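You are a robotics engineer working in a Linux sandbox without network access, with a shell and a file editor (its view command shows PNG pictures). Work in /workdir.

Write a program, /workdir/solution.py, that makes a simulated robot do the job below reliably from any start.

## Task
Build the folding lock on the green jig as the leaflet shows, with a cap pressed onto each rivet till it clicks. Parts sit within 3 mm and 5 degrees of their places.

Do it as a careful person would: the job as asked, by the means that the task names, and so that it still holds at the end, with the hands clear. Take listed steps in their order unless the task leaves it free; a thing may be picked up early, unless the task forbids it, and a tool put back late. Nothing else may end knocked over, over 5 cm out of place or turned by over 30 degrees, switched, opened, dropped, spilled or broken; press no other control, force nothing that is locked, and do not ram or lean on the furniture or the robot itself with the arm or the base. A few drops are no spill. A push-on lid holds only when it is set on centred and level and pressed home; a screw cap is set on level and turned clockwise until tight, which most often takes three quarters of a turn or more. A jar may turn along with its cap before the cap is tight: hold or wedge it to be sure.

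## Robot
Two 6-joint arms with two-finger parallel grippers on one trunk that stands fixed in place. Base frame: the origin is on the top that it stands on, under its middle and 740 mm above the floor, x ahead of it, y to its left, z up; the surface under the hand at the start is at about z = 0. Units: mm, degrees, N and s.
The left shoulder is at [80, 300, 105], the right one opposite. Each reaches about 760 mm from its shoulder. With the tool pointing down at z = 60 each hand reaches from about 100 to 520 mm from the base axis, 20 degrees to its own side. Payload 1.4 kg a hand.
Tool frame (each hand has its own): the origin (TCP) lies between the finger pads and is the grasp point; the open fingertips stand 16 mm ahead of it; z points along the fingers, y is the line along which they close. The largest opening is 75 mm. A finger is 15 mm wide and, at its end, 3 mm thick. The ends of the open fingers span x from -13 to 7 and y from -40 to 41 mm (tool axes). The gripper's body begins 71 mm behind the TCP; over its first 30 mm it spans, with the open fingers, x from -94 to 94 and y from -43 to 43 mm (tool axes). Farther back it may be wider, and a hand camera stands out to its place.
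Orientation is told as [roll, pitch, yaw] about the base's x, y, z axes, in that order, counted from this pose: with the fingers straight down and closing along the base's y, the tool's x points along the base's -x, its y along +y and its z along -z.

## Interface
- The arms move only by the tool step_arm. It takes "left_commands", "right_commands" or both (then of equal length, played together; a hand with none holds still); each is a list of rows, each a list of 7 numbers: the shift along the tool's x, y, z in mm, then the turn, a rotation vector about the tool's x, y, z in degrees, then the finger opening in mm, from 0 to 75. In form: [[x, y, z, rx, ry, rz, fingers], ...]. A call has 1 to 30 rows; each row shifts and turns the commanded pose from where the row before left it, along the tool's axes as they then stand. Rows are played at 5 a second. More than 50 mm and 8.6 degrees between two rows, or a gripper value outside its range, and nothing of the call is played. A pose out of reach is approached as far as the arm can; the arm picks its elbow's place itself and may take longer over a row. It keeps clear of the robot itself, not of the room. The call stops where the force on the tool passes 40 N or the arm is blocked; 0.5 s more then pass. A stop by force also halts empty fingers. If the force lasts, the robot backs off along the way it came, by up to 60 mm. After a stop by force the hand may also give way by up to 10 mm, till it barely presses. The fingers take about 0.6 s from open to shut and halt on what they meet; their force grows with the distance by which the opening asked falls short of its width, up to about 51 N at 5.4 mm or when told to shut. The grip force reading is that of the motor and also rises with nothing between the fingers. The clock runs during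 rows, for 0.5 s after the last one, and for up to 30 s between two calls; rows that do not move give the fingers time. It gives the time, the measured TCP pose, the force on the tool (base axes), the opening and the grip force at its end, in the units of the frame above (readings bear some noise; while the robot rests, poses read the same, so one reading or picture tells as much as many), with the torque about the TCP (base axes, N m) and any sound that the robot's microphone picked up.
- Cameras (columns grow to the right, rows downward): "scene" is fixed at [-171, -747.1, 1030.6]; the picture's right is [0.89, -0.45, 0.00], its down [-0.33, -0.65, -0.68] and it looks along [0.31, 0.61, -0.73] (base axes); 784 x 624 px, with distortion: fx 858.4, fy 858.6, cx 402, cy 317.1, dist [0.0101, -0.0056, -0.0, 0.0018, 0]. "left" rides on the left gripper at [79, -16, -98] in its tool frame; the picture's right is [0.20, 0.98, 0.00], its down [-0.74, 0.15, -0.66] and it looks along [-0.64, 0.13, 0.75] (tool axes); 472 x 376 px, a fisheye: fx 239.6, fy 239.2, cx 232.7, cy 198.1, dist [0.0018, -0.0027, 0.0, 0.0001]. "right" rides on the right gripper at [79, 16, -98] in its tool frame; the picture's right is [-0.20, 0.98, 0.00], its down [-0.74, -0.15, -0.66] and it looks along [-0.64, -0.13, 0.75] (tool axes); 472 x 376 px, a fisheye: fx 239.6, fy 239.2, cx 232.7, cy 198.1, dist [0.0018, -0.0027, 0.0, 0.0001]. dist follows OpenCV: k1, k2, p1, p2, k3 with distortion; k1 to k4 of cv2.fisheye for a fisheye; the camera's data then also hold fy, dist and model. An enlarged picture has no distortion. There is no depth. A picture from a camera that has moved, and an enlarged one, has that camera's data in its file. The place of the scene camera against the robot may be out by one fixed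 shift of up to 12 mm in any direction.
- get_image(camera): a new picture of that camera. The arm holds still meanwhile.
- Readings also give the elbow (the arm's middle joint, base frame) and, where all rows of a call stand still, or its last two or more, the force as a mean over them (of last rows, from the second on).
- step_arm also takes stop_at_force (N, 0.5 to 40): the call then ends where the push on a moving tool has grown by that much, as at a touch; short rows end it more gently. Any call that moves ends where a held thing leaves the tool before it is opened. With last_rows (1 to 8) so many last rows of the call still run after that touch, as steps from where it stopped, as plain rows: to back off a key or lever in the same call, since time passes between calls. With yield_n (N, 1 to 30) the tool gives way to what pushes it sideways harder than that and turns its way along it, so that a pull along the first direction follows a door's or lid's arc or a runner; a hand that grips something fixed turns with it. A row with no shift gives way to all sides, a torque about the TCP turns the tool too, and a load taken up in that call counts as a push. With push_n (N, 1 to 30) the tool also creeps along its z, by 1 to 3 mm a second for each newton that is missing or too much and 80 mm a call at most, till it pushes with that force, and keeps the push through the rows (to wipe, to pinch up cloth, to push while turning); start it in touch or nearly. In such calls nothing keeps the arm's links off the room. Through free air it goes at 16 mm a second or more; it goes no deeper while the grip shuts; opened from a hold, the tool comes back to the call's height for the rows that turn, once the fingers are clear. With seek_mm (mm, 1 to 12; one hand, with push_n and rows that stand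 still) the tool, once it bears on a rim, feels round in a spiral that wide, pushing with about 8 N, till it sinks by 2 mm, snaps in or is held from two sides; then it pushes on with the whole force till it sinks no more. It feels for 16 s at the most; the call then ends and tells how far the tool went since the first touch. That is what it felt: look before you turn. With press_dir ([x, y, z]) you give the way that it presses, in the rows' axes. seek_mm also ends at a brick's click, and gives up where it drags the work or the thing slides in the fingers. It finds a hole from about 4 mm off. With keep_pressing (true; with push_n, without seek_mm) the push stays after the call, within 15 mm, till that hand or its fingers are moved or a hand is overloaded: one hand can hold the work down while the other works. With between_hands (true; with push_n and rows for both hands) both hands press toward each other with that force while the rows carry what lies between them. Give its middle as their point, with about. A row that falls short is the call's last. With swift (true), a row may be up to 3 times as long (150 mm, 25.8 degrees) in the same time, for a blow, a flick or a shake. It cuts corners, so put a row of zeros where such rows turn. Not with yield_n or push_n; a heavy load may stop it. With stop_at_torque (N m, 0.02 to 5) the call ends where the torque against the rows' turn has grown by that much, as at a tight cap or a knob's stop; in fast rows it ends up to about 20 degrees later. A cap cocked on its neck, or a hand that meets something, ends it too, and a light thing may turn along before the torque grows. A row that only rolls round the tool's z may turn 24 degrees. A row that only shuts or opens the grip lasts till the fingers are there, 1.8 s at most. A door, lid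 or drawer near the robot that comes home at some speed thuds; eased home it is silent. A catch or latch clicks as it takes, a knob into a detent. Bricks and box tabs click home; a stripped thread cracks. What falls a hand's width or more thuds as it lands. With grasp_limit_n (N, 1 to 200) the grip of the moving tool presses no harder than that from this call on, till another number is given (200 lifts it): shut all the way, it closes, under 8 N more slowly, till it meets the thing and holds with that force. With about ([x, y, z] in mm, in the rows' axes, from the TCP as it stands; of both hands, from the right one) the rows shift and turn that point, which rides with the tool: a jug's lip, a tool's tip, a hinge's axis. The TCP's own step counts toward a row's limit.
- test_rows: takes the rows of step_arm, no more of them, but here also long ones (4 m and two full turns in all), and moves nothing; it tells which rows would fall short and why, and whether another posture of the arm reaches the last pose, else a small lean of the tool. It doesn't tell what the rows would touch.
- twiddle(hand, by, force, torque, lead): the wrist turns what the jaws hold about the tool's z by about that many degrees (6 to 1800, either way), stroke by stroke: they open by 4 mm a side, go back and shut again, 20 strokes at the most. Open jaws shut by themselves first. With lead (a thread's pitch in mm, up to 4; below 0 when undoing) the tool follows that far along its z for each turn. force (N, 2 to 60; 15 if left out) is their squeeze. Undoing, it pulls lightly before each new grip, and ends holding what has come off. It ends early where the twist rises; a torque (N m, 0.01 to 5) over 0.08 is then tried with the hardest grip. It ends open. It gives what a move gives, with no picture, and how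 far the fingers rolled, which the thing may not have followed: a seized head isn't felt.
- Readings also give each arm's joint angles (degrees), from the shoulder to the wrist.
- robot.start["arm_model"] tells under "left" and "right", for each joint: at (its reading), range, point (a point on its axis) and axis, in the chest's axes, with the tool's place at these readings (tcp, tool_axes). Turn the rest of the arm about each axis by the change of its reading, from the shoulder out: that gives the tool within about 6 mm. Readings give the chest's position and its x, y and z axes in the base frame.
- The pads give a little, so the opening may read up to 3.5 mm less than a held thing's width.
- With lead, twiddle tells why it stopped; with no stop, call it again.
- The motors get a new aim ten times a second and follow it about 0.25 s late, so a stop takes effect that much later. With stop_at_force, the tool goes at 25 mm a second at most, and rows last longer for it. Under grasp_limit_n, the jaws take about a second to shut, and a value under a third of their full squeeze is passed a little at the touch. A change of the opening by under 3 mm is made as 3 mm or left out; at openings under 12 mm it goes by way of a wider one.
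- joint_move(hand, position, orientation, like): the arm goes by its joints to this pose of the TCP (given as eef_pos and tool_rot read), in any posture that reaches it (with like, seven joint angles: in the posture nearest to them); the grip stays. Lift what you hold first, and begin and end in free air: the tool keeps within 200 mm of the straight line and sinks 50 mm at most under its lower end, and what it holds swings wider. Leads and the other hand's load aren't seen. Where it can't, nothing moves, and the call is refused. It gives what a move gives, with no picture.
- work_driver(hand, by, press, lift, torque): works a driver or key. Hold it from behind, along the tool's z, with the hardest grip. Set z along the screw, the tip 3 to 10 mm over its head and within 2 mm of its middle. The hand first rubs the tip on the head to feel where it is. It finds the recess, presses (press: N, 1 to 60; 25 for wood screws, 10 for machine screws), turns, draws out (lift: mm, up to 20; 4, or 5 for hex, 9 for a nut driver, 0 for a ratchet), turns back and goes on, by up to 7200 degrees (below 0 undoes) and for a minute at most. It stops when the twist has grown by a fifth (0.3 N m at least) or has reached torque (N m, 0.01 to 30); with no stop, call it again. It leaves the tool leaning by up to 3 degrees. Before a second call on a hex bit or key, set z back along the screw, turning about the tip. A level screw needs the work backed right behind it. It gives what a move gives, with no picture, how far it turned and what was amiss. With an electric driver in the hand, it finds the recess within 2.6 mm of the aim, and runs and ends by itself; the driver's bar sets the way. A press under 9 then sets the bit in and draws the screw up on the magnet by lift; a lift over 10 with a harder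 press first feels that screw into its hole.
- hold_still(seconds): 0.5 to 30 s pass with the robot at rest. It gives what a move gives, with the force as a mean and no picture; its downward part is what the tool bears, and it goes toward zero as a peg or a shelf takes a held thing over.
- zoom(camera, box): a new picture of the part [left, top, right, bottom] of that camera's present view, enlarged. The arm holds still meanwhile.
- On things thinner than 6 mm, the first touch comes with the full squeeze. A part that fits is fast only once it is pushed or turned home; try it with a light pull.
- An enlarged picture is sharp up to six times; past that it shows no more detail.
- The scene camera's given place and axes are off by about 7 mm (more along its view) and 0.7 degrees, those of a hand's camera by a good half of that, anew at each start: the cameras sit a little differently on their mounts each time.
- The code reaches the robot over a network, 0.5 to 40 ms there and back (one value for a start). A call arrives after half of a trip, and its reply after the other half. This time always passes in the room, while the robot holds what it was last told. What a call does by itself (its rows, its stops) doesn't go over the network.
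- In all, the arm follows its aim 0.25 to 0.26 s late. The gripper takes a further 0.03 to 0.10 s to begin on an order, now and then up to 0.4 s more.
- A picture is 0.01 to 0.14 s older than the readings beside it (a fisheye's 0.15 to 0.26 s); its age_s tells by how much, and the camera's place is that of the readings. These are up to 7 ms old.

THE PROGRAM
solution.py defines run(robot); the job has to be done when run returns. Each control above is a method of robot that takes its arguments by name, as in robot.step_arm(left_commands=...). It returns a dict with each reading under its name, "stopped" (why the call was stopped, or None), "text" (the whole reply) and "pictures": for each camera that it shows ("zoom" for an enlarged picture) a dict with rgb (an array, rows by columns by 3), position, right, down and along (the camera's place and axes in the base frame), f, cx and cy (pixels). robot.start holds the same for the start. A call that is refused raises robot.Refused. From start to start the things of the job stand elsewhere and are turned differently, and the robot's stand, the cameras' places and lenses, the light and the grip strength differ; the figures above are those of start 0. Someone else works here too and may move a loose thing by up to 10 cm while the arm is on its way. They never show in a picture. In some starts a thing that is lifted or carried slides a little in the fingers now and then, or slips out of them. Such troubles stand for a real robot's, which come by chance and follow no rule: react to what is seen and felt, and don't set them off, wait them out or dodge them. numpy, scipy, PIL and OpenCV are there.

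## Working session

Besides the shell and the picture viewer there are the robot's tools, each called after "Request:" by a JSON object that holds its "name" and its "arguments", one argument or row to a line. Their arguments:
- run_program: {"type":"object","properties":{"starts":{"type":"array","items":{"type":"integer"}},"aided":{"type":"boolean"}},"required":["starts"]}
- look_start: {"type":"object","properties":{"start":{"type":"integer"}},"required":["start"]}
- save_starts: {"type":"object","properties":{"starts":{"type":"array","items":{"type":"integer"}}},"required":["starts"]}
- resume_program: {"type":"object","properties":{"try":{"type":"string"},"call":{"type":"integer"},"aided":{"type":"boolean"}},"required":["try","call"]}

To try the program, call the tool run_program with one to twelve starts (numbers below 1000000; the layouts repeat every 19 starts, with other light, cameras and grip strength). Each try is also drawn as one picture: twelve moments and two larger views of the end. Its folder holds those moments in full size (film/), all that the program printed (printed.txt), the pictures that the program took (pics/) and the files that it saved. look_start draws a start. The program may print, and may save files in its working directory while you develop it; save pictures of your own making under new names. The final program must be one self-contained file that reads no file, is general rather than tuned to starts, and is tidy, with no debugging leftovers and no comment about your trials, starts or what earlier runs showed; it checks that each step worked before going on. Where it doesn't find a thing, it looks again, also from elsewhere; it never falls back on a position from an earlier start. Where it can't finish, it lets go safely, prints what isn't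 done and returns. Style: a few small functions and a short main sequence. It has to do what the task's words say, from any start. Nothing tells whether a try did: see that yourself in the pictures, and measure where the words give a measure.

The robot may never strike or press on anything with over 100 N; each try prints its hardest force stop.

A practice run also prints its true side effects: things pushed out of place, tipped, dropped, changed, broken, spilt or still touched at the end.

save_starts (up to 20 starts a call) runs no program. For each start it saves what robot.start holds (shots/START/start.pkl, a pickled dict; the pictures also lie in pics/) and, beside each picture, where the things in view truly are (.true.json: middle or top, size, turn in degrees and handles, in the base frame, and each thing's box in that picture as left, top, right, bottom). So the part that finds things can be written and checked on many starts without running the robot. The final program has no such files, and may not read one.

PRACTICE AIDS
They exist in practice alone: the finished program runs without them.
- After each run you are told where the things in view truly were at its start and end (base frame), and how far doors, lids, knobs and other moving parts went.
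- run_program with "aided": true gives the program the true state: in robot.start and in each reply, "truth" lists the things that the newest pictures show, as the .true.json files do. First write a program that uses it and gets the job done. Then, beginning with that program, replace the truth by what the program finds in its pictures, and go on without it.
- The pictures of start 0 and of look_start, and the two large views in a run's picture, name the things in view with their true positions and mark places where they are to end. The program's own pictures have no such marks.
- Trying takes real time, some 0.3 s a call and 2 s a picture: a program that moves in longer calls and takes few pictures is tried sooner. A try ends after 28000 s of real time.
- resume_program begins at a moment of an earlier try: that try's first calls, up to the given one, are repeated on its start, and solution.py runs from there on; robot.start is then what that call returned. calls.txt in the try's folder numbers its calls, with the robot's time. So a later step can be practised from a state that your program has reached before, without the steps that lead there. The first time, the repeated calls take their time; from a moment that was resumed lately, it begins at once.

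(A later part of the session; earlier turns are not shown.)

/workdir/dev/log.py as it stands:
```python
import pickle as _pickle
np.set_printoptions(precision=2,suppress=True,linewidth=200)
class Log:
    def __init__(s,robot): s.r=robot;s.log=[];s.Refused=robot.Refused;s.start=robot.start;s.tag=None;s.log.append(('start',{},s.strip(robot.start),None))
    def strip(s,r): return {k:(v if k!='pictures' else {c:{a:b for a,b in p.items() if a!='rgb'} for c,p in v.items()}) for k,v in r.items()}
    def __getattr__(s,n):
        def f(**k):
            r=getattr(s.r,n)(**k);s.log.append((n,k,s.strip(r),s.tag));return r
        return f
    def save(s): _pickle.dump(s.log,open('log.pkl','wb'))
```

Request:
{"name": "run_program", "arguments": {
  "starts": [49,54,39,38],
  "aided": true
}}

```text
start 49: the program ran to its end; ended at 883 s after 561 calls; force stops 0; side effects: none; picture: runs/019_start49/film.png
truly, at the start (base frame, mm): green link jig middle [305.0, 15.0, 19.0], turned -90.0 degrees; steel rivet middle [426.0, -223.0, 22.0], turned -116.0 degrees; steel rivet middle [292.0, -341.0, 22.0], turned -178.0 degrees; steel rivet middle [330.0, -322.0, 22.0], turned -153.0 degrees; steel rivet middle [291.0, -257.0, 22.0], turned -45.0 degrees; steel rivet middle [209.0, -231.0, 22.0], turned -127.0 degrees; steel rivet middle [202.0, -359.0, 22.0], turned 26.0 degrees; black link middle [205.0, 335.0, 21.0], turned -90.0 degrees; black link middle [253.0, 335.0, 21.0], turned -90.0 degrees; black link middle [301.0, 335.0, 21.0], turned -90.0 degrees; black link middle [349.0, 335.0, 21.0], turned -90.0 degrees; black link middle [397.0, 335.0, 21.0], turned -90.0 degrees; black link middle [445.0, 335.0, 21.0], turned -90.0 degrees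; orange lock head middle [496.0, -341.0, 20.0], turned 63.0 degrees; orange rivet cap middle [209.0, -399.0, 15.0], turned 76.0 degrees; orange rivet cap middle [287.0, -211.0, 15.0], turned -160.0 degrees
truly, at the end (base frame, mm): green link jig middle [305.0, 15.0, 19.0], turned -90.0 degrees; steel rivet middle [245.0, -33.0, 27.0], turned -75.0 degrees; steel rivet middle [365.0, 87.0, 27.0], turned -113.0 degrees; steel rivet middle [245.0, 47.0, 27.0], turned -95.0 degrees; steel rivet middle [365.0, 7.0, 27.0], turned 2.0 degrees; steel rivet middle [365.0, -73.0, 27.0], turned 53.0 degrees; steel rivet middle [245.0, -113.0, 27.0], turned 42.0 degrees; black link middle [186.0, 15.0, 4.0], turned 89.0 degrees; black link middle [305.0, -93.0, 22.0], turned -161.0 degrees; black link middle [305.0, -13.0, 22.0], turned -162.0 degrees; black link middle [304.0, 67.0, 22.0], turned -162.0 degrees; black link middle [305.0, 27.0, 29.0], turned -19.0 degrees; black link middle [305.0, -53.0, 29.0], turned -19.0 degrees; orange lock head middle [496.0, -341.0, 20.0], turned 63.0 degrees; orange rivet cap middle [209.0, -399.0, 15.0], turned 76.0 degrees; orange rivet cap middle [287.0, -211.0, 15.0], turned -160.0 degrees
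eal 567
[372]   hold 0.64 w23.0 [ 0.04 -0.12  0.72  0.03 -0.46 -0.15]
[372]   jig 0.42 at tool [ 1.06  1.15 -0.37] [-0.15  0.03 -0.26]
[375]   approach x3 [-0.25 -0.38 -0.79 -0.04 -0.   -0.17]
[377]   hold 0.64 w23.0 [ 0.07 -0.03 -0.01 -0.   -0.09  0.01]
[377]   jig 0.44 at tool [-0.12  0.15  0.39] [-0.32  0.02  0.  ]
[379]   push 3: gap -0.4 [-0.7  -0.28] [0.3, -0.6, 1.5] []
[384]   jig 0.40 at tool [-1.13 -1.19 -0.9 ] [ 0.89 -0.    0.11]
[384]   seat 0.56 [-0.48 -0.82  0.5 ] tilt 0.8 yaw -0.1
[384] pick left link [435.33 341.04  19.5 ] tilt 1 ypr [-90.  -5.   0.]
[386]   examine 0.70 [ 0.1  -1.23  3.04 -1.81 -0.2  -0.11]
[388]   approach x1 [-0.18  0.78  0.21 -0.25  0.17 -0.12]
[392]   hold 0.66 w23.0 [ 0.43  0.2   1.47 -0.19 -0.41  0.11]
[392] BUILD left link 4 ypr [-18.  -6.  -0.] t=586 real 600
[395]   hold 0.59 w23.0 [ 0.29 -0.11 -0.61  0.07  0.46 -0.05]
[395]   jig 0.55 at tool [ 0.82  0.84 -0.52] [0.17 0.   0.18]
[398]   approach x3 [-0.31 -0.05 -1.14 -0.02  0.19  0.06]
[400]   hold 0.60 w23.0 [-0.47  0.05  1.18 -0.05 -0.53 -0.2 ]
[400]   jig 0.51 at tool [-0.  -1.5 -0.5] [ 0.26 -0.05 -0.05]
[404]   approach x4 [-0.07 -0.37  1.67 -0.25 -0.22  0.07]
[406]   hold 0.63 w23.0 [-0.05  0.05  0.17 -0.04 -0.16  0.07]
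[406]   jig 0.55 at tool [-0.88  0.94  0.65] [-0.39 -0.04 -0.1 ]
[410]   approach x4 [-1.11 -0.98 -0.5   0.04  0.11 -0.21]
[412]   hold 0.62 w23.0 [ 0.01 -0.01 -0.08  0.01  0.1  -0.04]
[412]   jig 0.53 at tool [-0.02 -0.21  0.15] [-0.03  0.05 -0.02]
[414]   push 3: gap -1.0 [ 0.81 -0.03] [0.6, -0.4, 2.4] []
[419]   jig 0.50 at tool [ 0.36  0.39 -0.3 ] [-0.03 -0.    0.01]
[419]   seat 0.54 [-0.06  0.8  -0.75] tilt 0.8 yaw -0.0
[419] pick left link [196.67 338.8   21.38] tilt 3 ypr [90. -1. -2.]
[421]   examine 0.74 [-0.14  0.11  0.4   2.04  1.68  0.64]
[425]   approach x3 [ 0.48  0.7  -0.5  -0.06 -0.17  0.36]
[429]   hold 0.82 w23.0 [-0.13  0.12  0.99 -0.18 -0.46 -0.06]
[429] down left [180.  20.   0.] tilt 0 ypr [-90.   1.  -0.]
[431]   hold 0.80 w23.0 [-0.07  0.1   0.09 -0.09 -0.09  0.16]
[432]   approach x1 [-0.26 -1.13  1.63 -0.07 -0.02 -0.06]
[435] pick right link [180.   20.    3.5] tilt 0 ypr [90. -0.  0.]
[438]   examine 0.88 [ 0.96 -1.42  0.79  0.22 -0.79 -0.33]
[443]   approach x4 [-0.96 -0.85 -1.29 -0.2   0.04 -0.02]
Trouble: the link is not between the fingers
[500] scan missing [0, 0, 1, 0] real 763
Trouble: there is no link within reach
[559] scan missing [0, 0, 1, 0] real 856
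Trouble: there is no link within reach
[561] built 11

start 54: the program ran to its end; ended at 775 s after 471 calls; force stops 0; side effects: none; picture: runs/019_start54/film.png
truly, at the start (base frame, mm): green link jig middle [306.0, -39.0, 19.0], turned -94.0 degrees; steel rivet middle [388.0, -477.0, 7.0], turned -146.0 degrees; steel rivet middle [320.0, -374.0, 22.0], turned 145.0 degrees; steel rivet middle [415.0, -404.0, 22.0], turned 24.0 degrees; steel rivet middle [379.0, -310.0, 22.0], turned -153.0 degrees; steel rivet middle [299.0, -446.0, 22.0], turned 91.0 degrees; steel rivet middle [307.0, -415.0, 22.0], turned -90.0 degrees; black link middle [255.0, 285.0, 21.0], turned -90.0 degrees; black link middle [303.0, 285.0, 21.0], turned -90.0 degrees; black link middle [351.0, 285.0, 21.0], turned -90.0 degrees; black link middle [399.0, 285.0, 21.0], turned -90.0 degrees; black link middle [447.0, 285.0, 21.0], turned -90.0 degrees; black link middle [495.0, 285.0, 21.0], turned -90.0 degrees; orange lock head middle [527.0, -328.0, 24.0], turned 125.0 degrees; orange rivet cap middle [428.0, -485.0, 6.0], turned 13.0 degrees; orange rivet cap middle [284.0, -312.0, 15.0], turned 14.0 degrees
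truly, at the end (base frame, mm): green link jig middle [306.0, -39.0, 19.0], turned -94.0 degrees; steel rivet middle [418.0, -471.0, 7.0], turned 146.0 degrees; steel rivet middle [365.0, -51.0, 27.0], turned -154.0 degrees; steel rivet middle [360.0, -131.0, 27.0], turned 61.0 degrees; steel rivet middle [248.0, -3.0, 27.0], turned -95.0 degrees; steel rivet middle [243.0, -83.0, 27.0], turned -27.0 degrees; steel rivet middle [371.0, 28.0, 27.0], turned 121.0 degrees; black link middle [255.0, 285.0, 21.0], turned -90.0 degrees; black link middle [303.0, 285.0, 21.0], turned -90.0 degrees; black link middle [351.0, 285.0, 21.0], turned -90.0 degrees; black link middle [399.0, 285.0, 21.0], turned -90.0 degrees; black link middle [447.0, 285.0, 21.0], turned -90.0 degrees; black link middle [495.0, 285.0, 21.0], turned -90.0 degrees; orange lock head middle [589.0, -346.0, 15.0], turned 129.0 degrees; orange rivet cap middle [428.0, -485.0, 6.0], turned 13.0 degrees; orange rivet cap middle [284.0, -312.0, 15.0], turned 14.0 degrees
.88 -445.2    22.16] tilt 0 ypr [68.  6.  0.]
[216]   examine 0.84 [-0.7  -1.64 -0.33  0.31 -0.28  1.66]
[218]   approach x1 [ 0.24  0.73  1.09  0.05 -0.35 -0.36]
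[222]   hold 0.77 w8.4 [ 0.3   0.18  0.58  0.   -0.25 -0.01]
[222] BUILD right rivet 4 ypr [-49.   6.  -0.] t=363 real 353
[225]   hold 0.70 w8.4 [-0.02 -0.05  0.08  0.02  0.02  0.01]
[225]   jig 0.60 at tool [ 0.92  0.34 -0.6 ] [-0.14 -0.16  0.02]
[229]   approach x4 [-0.09  0.32 -1.25 -0.    0.01  0.11]
[231]   hold 0.69 w8.4 [ 0.03  0.02 -0.06 -0.01 -0.05 -0.  ]
[231]   jig 0.58 at tool [-0.12  0.31 -0.12] [0.19 0.09 0.06]
[233]   push 3: gap 0.3 [ 0.3  -0.08] [-0.7, 0.3, 4.5] []
[238]   jig 0.56 at tool [-0.48  0.06  0.32] [-0.33  0.19 -0.02]
[238]   seat 0.77 [-0.43  0.93  0.36] tilt 0.6 yaw 0.0
[238] pick right rivet [ 416.54 -404.17   21.74] tilt 0 ypr [-117.    6.    0.]
[240]   examine 0.66 [ 1.74 -1.03 -0.07  0.15  0.41  0.66]
[242]   approach x1 [-0.38  0.53 -0.63 -0.09 -0.23 -0.35]
[246]   hold 0.66 w8.4 [-0.78  0.13  0.58  0.06 -0.12  0.02]
[246] BUILD right rivet 5 ypr [-79.   6.   0.] t=392 real 384
[249]   hold 0.71 w8.4 [-0.13 -0.03  0.28 -0.02  0.15 -0.01]
[249]   jig 0.70 at tool [ 0.77 -0.15  0.55] [ 0.35 -0.19 -0.09]
[253]   approach x4 [-0.48 -0.35 -0.5   0.13 -0.01  0.04]
[255]   hold 0.63 w8.4 [ 0.1   0.05 -0.14 -0.08 -0.06 -0.02]
[255]   jig 0.70 at tool [-0.26  1.09 -0.39] [-0.05 -0.05  0.2 ]
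[257]   push 3: gap 2.6 [ 2.88 -1.03] [-0.4, -0.1, 3.1] []
[262]   approach x4 [ 0.47  0.22 -0.1  -0.18 -0.1  -0.08]
[264]   hold 0.63 w8.4 [ 0.01  0.01 -0.06  0.05 -0.02  0.01]
[264]   jig 0.70 at tool [-0.05 -0.1  -0.05] [-0.   -0.04 -0.05]
[266]   push 3: gap -0.7 [-0.32 -0.05] [0.5, 0.3, 2.7] []
[271]   jig 0.68 at tool [-0.18 -0.33  0.33] [ 0.02  0.29 -0.02]
[271]   seat 0.74 [-0.18 -0.09 -0.19] tilt 0.6 yaw 0.0
[271] pick right rivet [ 390.05 -476.52    6.2 ] tilt 99 ypr [-93. -15.  -0.]
[273]   examine 0.64 [-0.22  0.91  1.48  0.31 -0.7   0.08]
[278]   approach x4 [-0.68 -0.67 -1.72 -0.17  0.02 -0.32]
Trouble: stopped in row 5 (right hand): the held thing left the tool; the commanded pose is now the measured one
[377] scan missing [1, 0, 0, 1] real 575
Trouble: there is no rivet within reach
[460] scan missing [0, 0, 0, 0] real 712
[460] pick left rivet [402.03 135.94  20.06] tilt 99 ypr [84. 33. -0.]
[462]   examine 0.32 [-0.28 -2.83 -1.84 -2.   -0.16 -0.29]
[467]   approach x4 [-0.91 -0.34 -2.56  0.26  0.24 -0.15]
Trouble: the rivet is not between the fingers
[471] built 5

start 39: the program ran to its end; ended at 687 s after 392 calls; force stops 0; side effects: none; picture: runs/019_start39/film.png
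truly, at the start (base frame, mm): green link jig middle [355.0, 65.0, 19.0], turned -90.0 degrees; steel rivet middle [289.0, -315.0, 22.0], turned -42.0 degrees; steel rivet middle [266.0, -254.0, 22.0], turned -114.0 degrees; steel rivet middle [301.0, -375.0, 7.0], turned -145.0 degrees; steel rivet middle [474.0, -226.0, 22.0], turned 119.0 degrees; steel rivet middle [302.0, -205.0, 22.0], turned 25.0 degrees; steel rivet middle [394.0, -345.0, 22.0], turned -57.0 degrees; black link middle [255.0, 385.0, 21.0], turned -90.0 degrees; black link middle [303.0, 385.0, 21.0], turned -90.0 degrees; black link middle [351.0, 385.0, 21.0], turned -90.0 degrees; black link middle [399.0, 385.0, 21.0], turned -90.0 degrees; black link middle [447.0, 385.0, 21.0], turned -90.0 degrees; black link middle [495.0, 385.0, 21.0], turned -90.0 degrees; orange lock head middle [493.0, -340.0, 24.0], turned -22.0 degrees; orange rivet cap middle [242.0, -343.0, 15.0], turned -80.0 degrees; orange rivet cap middle [194.0, -383.0, 9.0], turned 150.0 degrees
truly, at the end (base frame, mm): green link jig middle [355.0, 65.0, 19.0], turned -90.0 degrees; steel rivet middle [415.0, 57.0, 27.0], turned 17.0 degrees; steel rivet middle [295.0, 97.0, 27.0], turned -39.0 degrees; steel rivet middle [145.0, -147.0, 7.0], turned -175.0 degrees; steel rivet middle [415.0, -23.0, 27.0], turned 149.0 degrees; steel rivet middle [415.0, 137.0, 27.0], turned -67.0 degrees; steel rivet middle [295.0, 17.0, 27.0], turned 19.0 degrees; black link middle [255.0, 385.0, 21.0], turned -90.0 degrees; black link middle [303.0, 385.0, 21.0], turned -90.0 degrees; black link middle [351.0, 385.0, 21.0], turned -90.0 degrees; black link middle [399.0, 385.0, 21.0], turned -90.0 degrees; black link middle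 [447.0, 385.0, 21.0], turned -90.0 degrees; black link middle [495.0, 385.0, 21.0], turned -90.0 degrees; orange lock head middle [493.0, -340.0, 24.0], turned -22.0 degrees; orange rivet cap middle [242.0, -343.0, 15.0], turned -80.0 degrees; orange rivet cap middle [194.0, -383.0, 9.0], turned 150.0 degrees
 at tool [-1.28  1.42 -0.33] [-0.09 -0.15  0.2 ]
[310]   seat 0.78 [0.24 0.17 0.77] tilt 0.2 yaw 0.0
[310] pick right rivet [ 376.31 -349.72   22.09] tilt 0 ypr [89.  6. -0.]
[312]   examine 0.81 [-0.06 -1.   -1.07  0.45  0.26 -0.35]
[317]   approach x4 [-0.22 -0.52 -0.12  0.02  0.01 -0.14]
[321]   hold 0.75 w8.6 [ 0.11  0.38 -0.15 -0.15 -0.09 -0.05]
[321] BUILD right rivet 4 ypr [165.   6.  -0.] t=579 real 536
[324]   hold 0.60 w8.6 [-0.1  -0.02  0.16  0.07  0.14  0.02]
[324]   jig 0.69 at tool [ 0.16  0.12 -0.35] [ 0.2  -0.04 -0.09]
[326]   approach x2 [ 0.04  0.43 -1.01 -0.17  0.15  0.05]
[328]   hold 0.69 w8.6 [ 0.11  0.01 -0.11 -0.01  0.01 -0.  ]
[328]   jig 0.66 at tool [ 0.15  0.18 -0.38] [ 0.11 -0.02 -0.02]
[330]   push 3: gap -0.0 [-0.15  0.1 ] [-1.2, -3.2, 3.1] []
[335]   jig 0.68 at tool [-0.55  0.31  0.55] [-0.09 -0.01  0.02]
[335]   seat 0.76 [0.12 0.46 0.63] tilt 0.6 yaw 0.0
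[335] pick right rivet [ 455.15 -230.88   21.91] tilt 0 ypr [119.   6.   0.]
[337]   examine 0.81 [ 1.96 -0.15 -0.74  0.62  0.29  0.96]
[339]   approach x1 [-0.13  0.32  1.09 -0.04 -0.08 -0.07]
[343]   hold 0.72 w8.6 [ 0.33  0.19  0.95  0.09 -0.02  0.02]
[343] BUILD right rivet 5 ypr [150.   6.   0.] t=606 real 564
[346]   hold 0.69 w8.6 [-0.13  0.    0.24 -0.04  0.13 -0.  ]
[346]   jig 0.63 at tool [ 0.51 -0.71 -0.82] [ 0.29 -0.13 -0.17]
[350]   approach x4 [-1.39 -0.14 -2.04 -0.06  0.13 -0.08]
[352]   hold 0.68 w8.6 [ 0.11  0.02 -0.18  0.    0.07 -0.01]
[352]   jig 0.63 at tool [-0.71  0.56 -1.29] [-0.27  0.45 -0.05]
[354]   push 3: gap 0.1 [-0.31  0.46] [-2.8, -2.5, 2.8] []
[359]   jig 0.60 at tool [-0.25  0.42  2.32] [ 0.42 -0.33  0.18]
[359]   seat 0.76 [-0.27 -0.23  0.01] tilt 0.7 yaw 0.0
[359] pick right rivet [ 283.3  -379.54    6.69] tilt 99 ypr [-95.  -3.  15.]
[362]   examine 0.34 [-0.24  0.59 -0.44 -5.45  0.6  -0.89]
[364]   approach x1 [-0.03 -0.65  1.05  0.09 -0.06 -0.23]
[368]   hold 0.70 w8.6 [-0.79  0.14  0.08 -0.02 -0.74 -0.29]
[368] down right [ 142.27 -150.      8.56] tilt 99 ypr [180.  -2.  -0.]
[371]   hold 0.70 w8.6 [-0.1   0.02  0.17  0.   -0.17  0.02]
[372]   approach x1 [ 0.5   0.26  1.24  0.13 -0.23  0.31]
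[375] pick left rivet [ 130.   -150.      6.62] tilt 99 ypr [180.  39.   0.]
[380]   examine 0.54 [-0.28  0.72  2.92 -2.3  -0.03 -0.38]
Trouble: the arm fell short
[385] pick left rivet [ 127.08 -151.22    6.44] tilt 99 ypr [-178.   39.   -0.]
[387]   examine 0.52 [-0.09  0.12 -1.42 -0.28 -0.07 -0.02]
Trouble: the arm fell short
[392] built 5

start 38: the program ran to its end; ended at 1353 s after 997 calls; force stops 0; side effects: link cap3 is still touched; picture: runs/019_start38/film.png
truly, at the start (base frame, mm): green link jig middle [252.0, 102.0, 19.0], turned 179.0 degrees; steel rivet middle [412.0, -115.0, 22.0], turned 50.0 degrees; steel rivet middle [300.0, -179.0, 22.0], turned 56.0 degrees; steel rivet middle [277.0, -274.0, 22.0], turned -165.0 degrees; steel rivet middle [316.0, -296.0, 22.0], turned -161.0 degrees; steel rivet middle [274.0, -98.0, 14.0], turned 56.0 degrees; steel rivet middle [240.0, -230.0, 22.0], turned 109.0 degrees; black link middle [205.0, 435.0, 21.0], turned -90.0 degrees; black link middle [253.0, 435.0, 21.0], turned -90.0 degrees; black link middle [301.0, 435.0, 21.0], turned -90.0 degrees; black link middle [349.0, 435.0, 21.0], turned -90.0 degrees; black link middle [397.0, 435.0, 21.0], turned -90.0 degrees; black link middle [445.0, 435.0, 21.0], turned -90.0 degrees; orange lock head middle [437.0, -205.0, 24.0], turned -90.0 degrees; orange rivet cap middle [386.0, -186.0, 15.0], turned -14.0 degrees; orange rivet cap middle [221.0, -119.0, 15.0], turned 22.0 degrees
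truly, at the end (base frame, mm): green link jig middle [252.0, 102.0, 19.0], turned 179.0 degrees; steel rivet middle [125.0, 165.0, 27.0], turned -118.0 degrees; steel rivet middle [173.0, -68.0, 13.0], turned 27.0 degrees; steel rivet middle [205.0, 163.0, 27.0], turned -99.0 degrees; steel rivet middle [243.0, 43.0, 27.0], turned 46.0 degrees; steel rivet middle [285.0, 161.0, 27.0], turned 30.0 degrees; steel rivet middle [163.0, 44.0, 27.0], turned 175.0 degrees; black link middle [223.0, 103.0, 22.0], turned 107.0 degrees; black link middle [144.0, 105.0, 22.0], turned 107.0 degrees; black link middle [147.0, -10.0, 14.0], turned 114.0 degrees; black link middle [104.0, 105.0, 29.0], turned -109.0 degrees; black link middle [184.0, 104.0, 29.0], turned -109.0 degrees; black link middle [253.0, 105.0, 25.0], turned -99.0 degrees; orange lock head middle [390.0, 38.0, 29.0], turned 178.0 degrees; orange rivet cap middle [386.0, -186.0, 15.0], turned -14.0 degrees; orange rivet cap middle [173.0, -68.0, 25.0], turned -138.0 degrees
-0.01 -0.21 -0.08]
[936]   hold 0.72 w16.7 [-0.02 -0.02  0.09 -0.    0.05  0.  ]
[936]   jig 0.64 at tool [-0.67 -0.4  -0.32] [-0.28  0.1   0.02]
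[938]   push 3: gap -6.2 [-3.5  -0.92] [-0.7, -1.7, -0.1] []
[939]   push 12: gap -19.2 [-10.36  -1.21] [-2.8, -5.2, 5.4] []
[940]   push 18: gap -20.2 [-10.47  -0.92] [-0.1, -0.7, 10.9] []
[941]   push 24: gap -20.5 [-11.07  -0.91] [0.5, 3.5, 18.6] []
[942]   push 30: gap -22.3 [-11.63  -1.64] [-1.0, 0.3, 23.1] []
[943]   push 36: gap -25.2 [-12.73  -2.86] [-0.3, -0.9, 26.5] []
[948]   approach x4 [ 0.76 -0.4   0.84 -0.05 -0.05 -0.06]
[950]   hold 0.75 w16.7 [ 0.16 -0.01 -0.17  0.02  0.32  0.02]
[950]   jig 0.63 at tool [-0.13  0.52 -0.38] [-0.03 -0.02  0.03]
[954]   approach x4 [-0.78 -0.37 -1.16 -0.13  0.05  0.24]
[956]   hold 0.73 w16.7 [ 0.14 -0.01 -0.03  0.02  0.35  0.01]
[956]   jig 0.65 at tool [-0.22 -0.7   0.14] [ 0.01  0.12 -0.19]
[958]   push 3: gap -10.7 [-5.74 -0.4 ] [-1.2, -3.5, -0.8] []
[959]   push 12: gap -19.3 [-10.51   0.11] [-2.9, -5.5, 5.2] []
[960]   push 18: gap -19.7 [-10.64   0.54] [-0.2, 1.2, 13.2] []
[961]   push 24: gap -20.3 [-11.22   0.44] [0.4, 2.6, 19.4] []
[962]   push 30: gap -22.7 [-12.29  -0.63] [0.0, 0.4, 23.0] []
[963]   push 36: gap -26.7 [-13.24  -1.73] [-0.2, 1.0, 27.7] []
[968]   approach x4 [-0.03  0.03  0.4  -0.08  0.08 -0.07]
[970]   hold 0.75 w16.7 [-0.07  0.   -0.02 -0.04 -0.1  -0.03]
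[970]   jig 0.62 at tool [1.16 0.67 0.08] [-0.26 -0.11  0.21]
[972]   push 3: gap -6.5 [-4.27 -0.87] [-0.5, -0.8, -0.4] []
[973]   push 12: gap -18.7 [-9.97 -1.76] [1.6, 5.6, 8.1] []
[974]   push 18: gap -19.6 [-10.46  -1.58] [-0.1, 2.2, 12.1] []
[975]   push 24: gap -20.4 [-10.9   -1.93] [0.3, 1.4, 16.9] []
[976]   push 30: gap -21.6 [-11.36  -2.19] [-0.8, -0.2, 22.9] []
[977]   push 36: gap -26.8 [-12.82  -4.36] [-0.5, -1.9, 27.2] []
[982]   approach x4 [ 0.48 -0.54  0.64 -0.01  0.04  0.09]
[984]   hold 0.71 w16.7 [ 0.19 -0.02 -0.19  0.04  0.56  0.03]
[984]   jig 0.62 at tool [-1.39  0.   -0.35] [0.24 0.01 0.02]
[986]   push 3: gap -7.6 [-4.59 -0.18] [-1.1, -1.1, 0.1] []
[987]   push 12: gap -18.3 [-10.28   0.04] [2.8, 3.9, 7.0] []
[988]   push 18: gap -19.1 [-10.93   0.37] [1.2, 0.3, 13.0] []
[989]   push 24: gap -20.0 [-11.34   0.1 ] [0.0, 0.8, 18.1] []
[990]   push 30: gap -21.3 [-12.17  -1.04] [-0.9, -1.0, 23.9] []
[991]   push 36: gap -24.9 [-13.55  -1.81] [-0.7, 1.4, 27.4] []
[996]   approach x4 [-0.5  -0.14 -0.42  0.03  0.07 -0.06]
Trouble: cap 1 does not go in
[997] built 13
```

```bash
cd /workdir; ls; wc -l src/*; cat build.sh; cat src/p1_geom* src/p2_shapes*
```

```text
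an1.py
an2.py
an3.py
an4.py
an4b.py
an5.py
build.sh
dev
mont.py
pics
runs
shots
showlog.py
solution.py
src
start0
tmp
  117 src/p1_geom.py
  201 src/p2_shapes.py
  196 src/p3_vision.py
  150 src/p4_arm.py
  111 src/p5_survey.py
  178 src/p6_bench.py
  197 src/p7_scan.py
   85 src/p8_plan.py
  211 src/p9_work.py
 1446 total
#!/bin/bash
# build.sh [run call] : development build
cd /workdir
R=None; [ -n "$1" ] && R="('$1',$2)"
(cat src/p*.py dev/log.py; echo "RESUME=$R;MISHAPS=${MISHAPS:-3}"; cat dev/dbg.py; [ -n "$EXTRA" ] && echo "$EXTRA") > solution.py; python3 -c "import solution"
"""Builds the folding lock on its jig. Poses are 4 x 4 matrices; units are mm, degrees and N."""
from copy import copy
from dataclasses import dataclass
from functools import lru_cache

import cv2
import numpy as np
from scipy.optimize import least_squares
from scipy.spatial import ConvexHull, cKDTree
from scipy.spatial.transform import Rotation

# ---------------------------------------------------------------- poses and kinematics

X, Y, Z = 0, 1, 2
inv = np.linalg.inv
norm = np.linalg.norm


def shift(x=0.0, y=0.0, z=0.0):
    xyz = np.stack(np.broadcast_arrays(x, y, z), -1)
    pose = np.tile(np.eye(4), xyz.shape[:-1] + (1, 1))
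    pose[..., :3, 3] = xyz
    return pose


def turn(axis, degrees):
    angle = np.radians(degrees)
    i, j = (axis + 1) % 3, (axis + 2) % 3
    pose = np.tile(np.eye(4), np.shape(angle) + (1, 1))
    pose[..., i, i] = pose[..., j, j] = np.cos(angle)
    pose[..., j, i], pose[..., i, j] = np.sin(angle), -np.sin(angle)
    return pose


def motion(step):
    """The pose for a step of three shifts and a rotation vector."""
    pose = shift(*step[:3])
    pose[:3, :3] = Rotation.from_rotvec(step[3:6], degrees=True).as_matrix()
    return pose


def step_between(a, b):
    """The step, along a's own axes, that leads from pose a to pose b."""
    d = inv(a) @ b
    return np.concatenate([d[..., :3, 3], Rotation.from_matrix(d[..., :3, :3]).as_rotvec(degrees=True)], -1)


def carry(pose, points):
    return np.asarray(points, float) @ np.swapaxes(pose[..., :3, :3], -1, -2) + (
        pose[..., None, :3, 3] if pose.ndim > 2 else pose[:3, 3])


def heading(vector):
    return np.degrees(np.arctan2(vector[..., 1], vector[..., 0]))


def angle_between(a, b):
    return np.degrees(np.arccos(np.clip(np.sum(a * b, -1), -1, 1)))


DOWN = turn(Y, 180)
SHOULDER = {"left": np.array([60.0, 300, 105]), "right": np.array([60.0, -300, 105])}
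JOINTS = [((0, 0, 0), Z, 0), ((20, 0, 0), Y, 0), ((0, 0, 264), Y, -90),
          ((245, 0, 60), Y, -90), ((0, 0, -74), X, 0), ((0, 0, 0), Z, 0)]
WRIST_TO_TCP = np.array([44, 0, 166.3])
LIMITS = np.array([[-148, 148], [-88, 118], [2, 175], [-88, 88], [-88, 88], [-118, 118]])
STIFFNESS = np.array([80, 80, 80, 20, 10, 10.0])  # N m per radian
MASSES = [(1.5, 1, (0, 0, 132)), (1.0, 2, (122, 0, 30)), (0.47, 3, (0, 0, -37)),
          (0.4, 4, (0, 0, 0)), (0.7, 5, (0, 0, -65))]  # kg, joint, place


def chain(hand, q):
    """The frames of the six joints and of the tool."""
    frames = [shift(*SHOULDER[hand])]
    for (offset, axis, zero), angle in zip(JOINTS, np.moveaxis(q, -1, 0)):
        frames.append(frames[-1] @ shift(*offset) @ turn(axis, angle + zero))
    return frames[1:] + [frames[-1] @ DOWN @ shift(*WRIST_TO_TCP)]


def tool_of(hand, q):
    return chain(hand, q)[-1]


def joints_of(hand, tool):
    """Inverse kinematics with the elbow up; NaN where the pose is out of reach."""
    wrist = tool[..., :3, 3] - tool[..., :3, :3] @ WRIST_TO_TCP - SHOULDER[hand]
    swing = heading(wrist)
    m = turn(Z, -swing) @ tool @ DOWN
    pitch = np.arctan2(m[..., 0, 2], m[..., 2, 2])
    x = np.hypot(wrist[..., 0], wrist[..., 1]) - 20 + 74 * np.sin(pitch)
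    z = wrist[..., 2] + 74 * np.cos(pitch)
    upper, fore, span = 264, np.hypot(245, 60), np.hypot(x, z)
    with np.errstate(invalid="ignore"):
        lift = np.arctan2(x, z) - np.arccos((upper ** 2 + span ** 2 - fore ** 2) / (2 * upper * span))
        elbow = np.arccos((span ** 2 - upper ** 2 - fore ** 2) / (2 * upper * fore)) + np.arctan2(60, 245)
    return np.degrees(np.stack([np.radians(swing), lift, elbow, pitch + np.pi - lift - elbow,
                                -np.arcsin(np.clip(m[..., 1, 2], -1, 1)), np.arctan2(m[..., 1, 0], m[..., 1, 1])], -1))


def joint_room(hand, q):
    """Degrees left to the nearest joint limit, to the stretched elbow, or till the wrist meets the trunk."""
    wrist = np.min([norm(frame[..., :2, 3], axis=-1) for frame in chain(hand, q)[3:5]], 0)
    room = np.minimum(q - LIMITS[:, 0], LIMITS[:, 1] - q).min(-1)
    return np.nan_to_num(np.min([room, (q[..., 2] - 25) / 2, (wrist - 105) / 4], 0), nan=-90)


def torques(frames, point, force, last=5):
    """The joint torques in N m from a force at a point that rides on the joint `last`."""
    return np.stack([(j <= last) * np.sum(frames[j][..., :3, axis] * np.cross(point - frames[j][..., :3, 3], force), -1)
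                     for j, (_, axis, _) in enumerate(JOINTS)], -1) / 1000


def weight_torques(hand, q):
    frames = chain(hand, q)
    return sum(torques(frames, (frames[j] @ [*place, 1])[..., :3], [0, 0, -9.81 * kg], j) for kg, j, place in MASSES)


# ---------------------------------------------------------------- shapes of the things

def circle(radius, x=0.0, y=0.0, start=0, sweep=360, count=24):
    a = np.radians(start + np.linspace(0, sweep, count + 1))
    return np.c_[x + radius * np.cos(a), y + radius * np.sin(a)]


def outline(x0, x1, half, r0, r1):
    """A closed rectangle about the x axis, with corner radii r0 at x0 and r1 at x1."""
    corners = [(r1, x1 - r1, half - r1), (r0, x0 + r0, half - r0), (r0, x0 + r0, r0 - half), (r1, x1 - r1, r1 - half)]
    line = np.vstack([circle(r, x, y, 90 * i, 90, 6) for i, (r, x, y) in enumerate(corners)])
    return np.vstack([line, line[:1]])


def at_height(line, z):
    return np.c_[line, np.full(len(line), z)]


def prism(line, z0, z1):
    return np.vstack([at_height(line, z0), at_height(line, z1)])


def rim(radius, z, x=0.0):
    return at_height(circle(radius, x), z)


def faces(corners, margin):
    """The planes of the convex hull of some corners, moved outward by a margin."""
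    return np.unique(ConvexHull(corners).equations.round(5), axis=0) - [0, 0, 0, margin]


class Shape:
    """What a camera sees of a thing: sharp edges, the flanks of upright barrels and the solids that hide them."""

    def __init__(self, edges, solids=(), barrels=(), spacing=1.0, margin=-0.15):
        points, tangents = [], []
        for line in edges:
            run = np.r_[0, np.cumsum(norm(np.diff(line, axis=0), axis=1))]
            marks = np.arange(spacing / 2, run[-1], spacing)
            before, here, after = (np.stack([np.interp(marks + d, run, c) for c in line.T], -1) for d in (-0.4, 0, 0.4))
            points.append(here)
            tangents.append((after - before) / norm(after - before, axis=1, keepdims=True))
        self.points, self.tangents = np.vstack(points), np.vstack(tangents)
        self.flanks = np.array([(r, z) for r, z0, z1 in barrels for z in np.arange(z0 + 0.5, z1, spacing)]).reshape(-1, 2)
        self.solids, self.hulls = solids, [faces(corners, margin) for corners in solids]
        self.corners = np.vstack([*solids, self.points])
        self.spacing, self.radius = spacing, norm(self.corners, axis=1).max()

    def edges(self, eye):
        """Edge points and their tangents for an eye given in the shape's own frame."""
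        radius, z = np.tile(self.flanks, (2, 1)).T
        side = np.repeat([1, -1], len(self.flanks))
        a = np.radians(heading(eye)) + side * np.arccos(np.minimum(1, radius / norm(eye[:2])))
        return (np.vstack([self.points, np.c_[radius * np.cos(a), radius * np.sin(a), z]]),
                np.vstack([self.tangents, np.tile([0, 0, 1.0], (len(z), 1))]))

    def hides(self, points, eye):
        """Which points lie behind the shape, all in its own frame."""
        hidden = np.zeros(len(points), bool)
        for planes in self.hulls:
            depth = points @ planes[:, :3].T + planes[:, 3]
            fall = depth - (planes[:, :3] @ eye + planes[:, 3]) + 1e-9
            t = depth / fall
            hidden |= np.where(fall > 0, t, 0).max(1, initial=0) < np.where(fall < 0, t, 1).min(1, initial=1)
        return hidden


def lathe(profile):
    return np.vstack([rim(radius, z) for radius, z in profile])


def rivet_shape():
    rims = [(8, 0.45), (8, 3.6), (5, 3.6), (5, 20.2), (5, 21.2), (5, 23.15), (3.4, 24.85)]
    return Shape([rim(*r) for r in rims], [lathe([(7.6, 0), *rims[:2]]), lathe(rims[2:])], [(8, 0.4, 3.6), (5, 3.6, 20)], 0.8)


def cap_shape():
    rims = [(9, 0), (9, 10.65), (7.66, 12.6)]
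    return Shape([rim(*r) for r in (rims[0], rims[2], (5.9, 0))], [lathe(rims)], [(9, 0, 10.65)], 0.8)


def link_shape():
    """Along x, with the square end at +x."""
    side = outline(-75.1, 75.15, 11.9, 11.8, 5.9)
    holes = [rim(6.1, 7, x) for x in (-PITCH / 2, PITCH / 2)]
    return Shape([at_height(side, 0.4), at_height(side, 6.6), *holes], [np.vstack([prism(side, 0.4, 6.6), prism(0.95 * side, 0, 7)])], spacing=1.5)


def head_shape():
    """Along x, with the tongue at +x."""
    body, tongue = outline(-39.2, 36, 19.6, 3, 3), outline(36, 72, 12, 0.01, 11.99)
    edges = [at_height(body, 1.9), at_height(body, 26.4), at_height(tongue, 17.5), rim(6.03, 17.5, 60), rim(8.95, 30.6, -19.3)]
    return Shape(edges, [np.vstack([prism(body, 1.9, 26.4), prism(0.9 * body, 0, 28)]), prism(tongue, 10.5, 17.5)], spacing=1.5)


def post_shape():
    rims = [(11, 0), (11, 10.5), (5, 10.5), (5, 21.5), (3.4, 23.15)]
    return Shape([rim(*r) for r in rims], [lathe(rims[:2]), lathe(rims[2:])], [(11, 0, 10.5), (5, 10.5, 21.5)])


def slab(length, width, z0, z1, spacing, margin=-0.15):
    side = outline(-length / 2, length / 2, width / 2, 1, 1)
    return Shape([at_height(side, z0), at_height(side, z1)], [prism(side, z0, z1)], spacing=spacing, margin=margin)


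def finger_shape(side, margin):
    front, tip, heel, back = (8.5, 1.3, -46), (5.4, -0.2, 15), (-5.2, -0.2, 15), (-62.2, 2.5, -51)
    nail, knee, top = (6.1, 2.6, 15), (6.2, 7.3, -12.6), (6.6, 19.7, -43)
    waist = [knee, (-23.7, 7.3, -12.6), (6.8, 0.5, -12.6), (-29, 0.9, -12.6)]
    solids = [[tip, heel, nail, (-5.2, 2.6, 15), *waist],
              [*waist, front, back, top, (-47, 19.7, -43), (10, 25, -63), (10, 2, -63), (-72, 25, -63), (-72, 3, -63)]]
    edges = [[front, tip], [tip, heel], [heel, (-45.2, 1.7, -31.2)], [nail, knee], [knee, top]]
    return Shape(*([np.array(c) * [1, side, 1] for c in group] for group in (edges, solids)), margin=margin)


PITCH = np.hypot(40, 120)
BOARD = 14.0  # the height of the jig's top
PINS = np.array([(-72 + 40 * i, 60 * (-1) ** i, BOARD) for i in range(7)])  # six rings and the post
RING = Shape([rim(13, 2.7), rim(13, 0), rim(9.05, 2.7), rim(8.35, 1.9)],
             [lathe([(13, 0), (13, 1.9)])])
JIG = ([(RING, shift(*pin)) for pin in PINS[:6]] + [(post_shape(), shift(*PINS[6])), (slab(379, 169, 0.7, 13.3, 5), shift())]
       + [(slab(19.4, 4, 0, 3.8, 1.5), shift(-162, 60 + y, BOARD)) for y in (-23, 23)])
FINGERS = {margin: [finger_shape(side, margin) for side in (-1, 1)] for margin in (-0.05, 0.8, 9)}
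PALM = slab(108, 140, -140, -60, 50)


def fingers(opening, margin=0.8):
    return [(shape, shift(y=side * opening / 2)) for shape, side in zip(FINGERS[margin], (-1, 1))]


def moved(pose, pieces):
    return [(shape, pose @ place) for shape, place in pieces]


class Kind:
    """A sort of part: how it may lie, and how it is gripped, always across its y axis."""

    def __init__(self, name, shape, opening, widths, grips, tilts=(0,)):
        self.name, self.shape, self.pieces = name, shape, [(shape, np.eye(4))]
        self.opening, self.widths = opening, widths
        self.round = len(shape.flanks) > 0
        self.middle = (shape.corners.min(0) + shape.corners.max(0)) / 2 * [0, 0, 1]
        self.rests = [self.grounded(turn(Y, tilt) @ shift(*-self.middle), 0) for tilt in tilts]
        pad = DOWN @ shift(z=-12)
        self.grasps = np.vstack([shift(z=height) @ turn(Z, flip) @ turn(Y, np.arange(first, last + 1, 6)) @ pad
                                 for height, first, last in grips for flip in ([0] if self.round else [0, 180])])
        self.spins = turn(Z, np.arange(0, 360, 15 if self.round else 360))

    def grounded(self, poses, level):
        """The poses moved up or down until the part touches that level."""
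        return shift(z=level - carry(poses, self.shape.corners)[..., 2].min(-1)) @ poses

    def lying(self, rest, yaws):
        """A way to lie, turned about the vertical; one yaw does for a round part on its end."""
        return turn(Z, np.array(yaws[:1] if self.round and abs(rest[2, 2]) > 0.99 else yaws)) @ rest


RIVET = Kind("rivet", rivet_shape(), 22, (6.5, 17), [(14, -102, 48), (2, 72, 252)], (0, 99))
CAP = Kind("cap", cap_shape(), 28, (15, 19), [(7, -180, 174)], (0, 90, 180))
LINK = Kind("link", link_shape(), 35, (21, 25), [(5, -36, 36)])
HEAD = Kind("lock head", head_shape(), 54, (37, 41), [(16, -36, 36)])


@dataclass(eq=False)
class Part:
    kind: Kind
    pose: np.ndarray

    @property
    def piece(self):
        return self.kind.shape, self.pose

    @property
    def corners(self):
        return carry(self.pose, self.kind.shape.corners)

    @property
    def middle(self):
        return carry(self.pose, self.kind.middle)


@dataclass(eq=False)
class Slot(Part):
    """A part in its place on the jig."""
    name: str
    entry: float  # how far above that place it first meets its ring or its rivet


def link_slot(a):
    """From pin a to the next one, with the square end toward the lock head; every second link lies on top."""
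    height = 3.5 + 7 * (a % 2)
    pose = shift(*(PINS[a] + PINS[a + 1]) / 2 + [0, 0, height]) @ turn(Z, heading(PINS[a] - PINS[a + 1]))
    return Slot(LINK, pose, f"link {a + 1}", 25 - height)


SLOTS = ([Slot(RIVET, shift(*PINS[a]), f"rivet {a + 1}", 2.7) for a in range(6)]
         + [link_slot(a) for a in (0, 2, 4, 1, 3, 5)]
         + [Slot(HEAD, shift(*PINS[0] - [60, 0, 0]), "lock head", 14.5)]
         + [Slot(CAP, shift(*PINS[a] + [0, 0, 17.5]), f"cap {a + 1}", 7.5) for a in range(6)])
```

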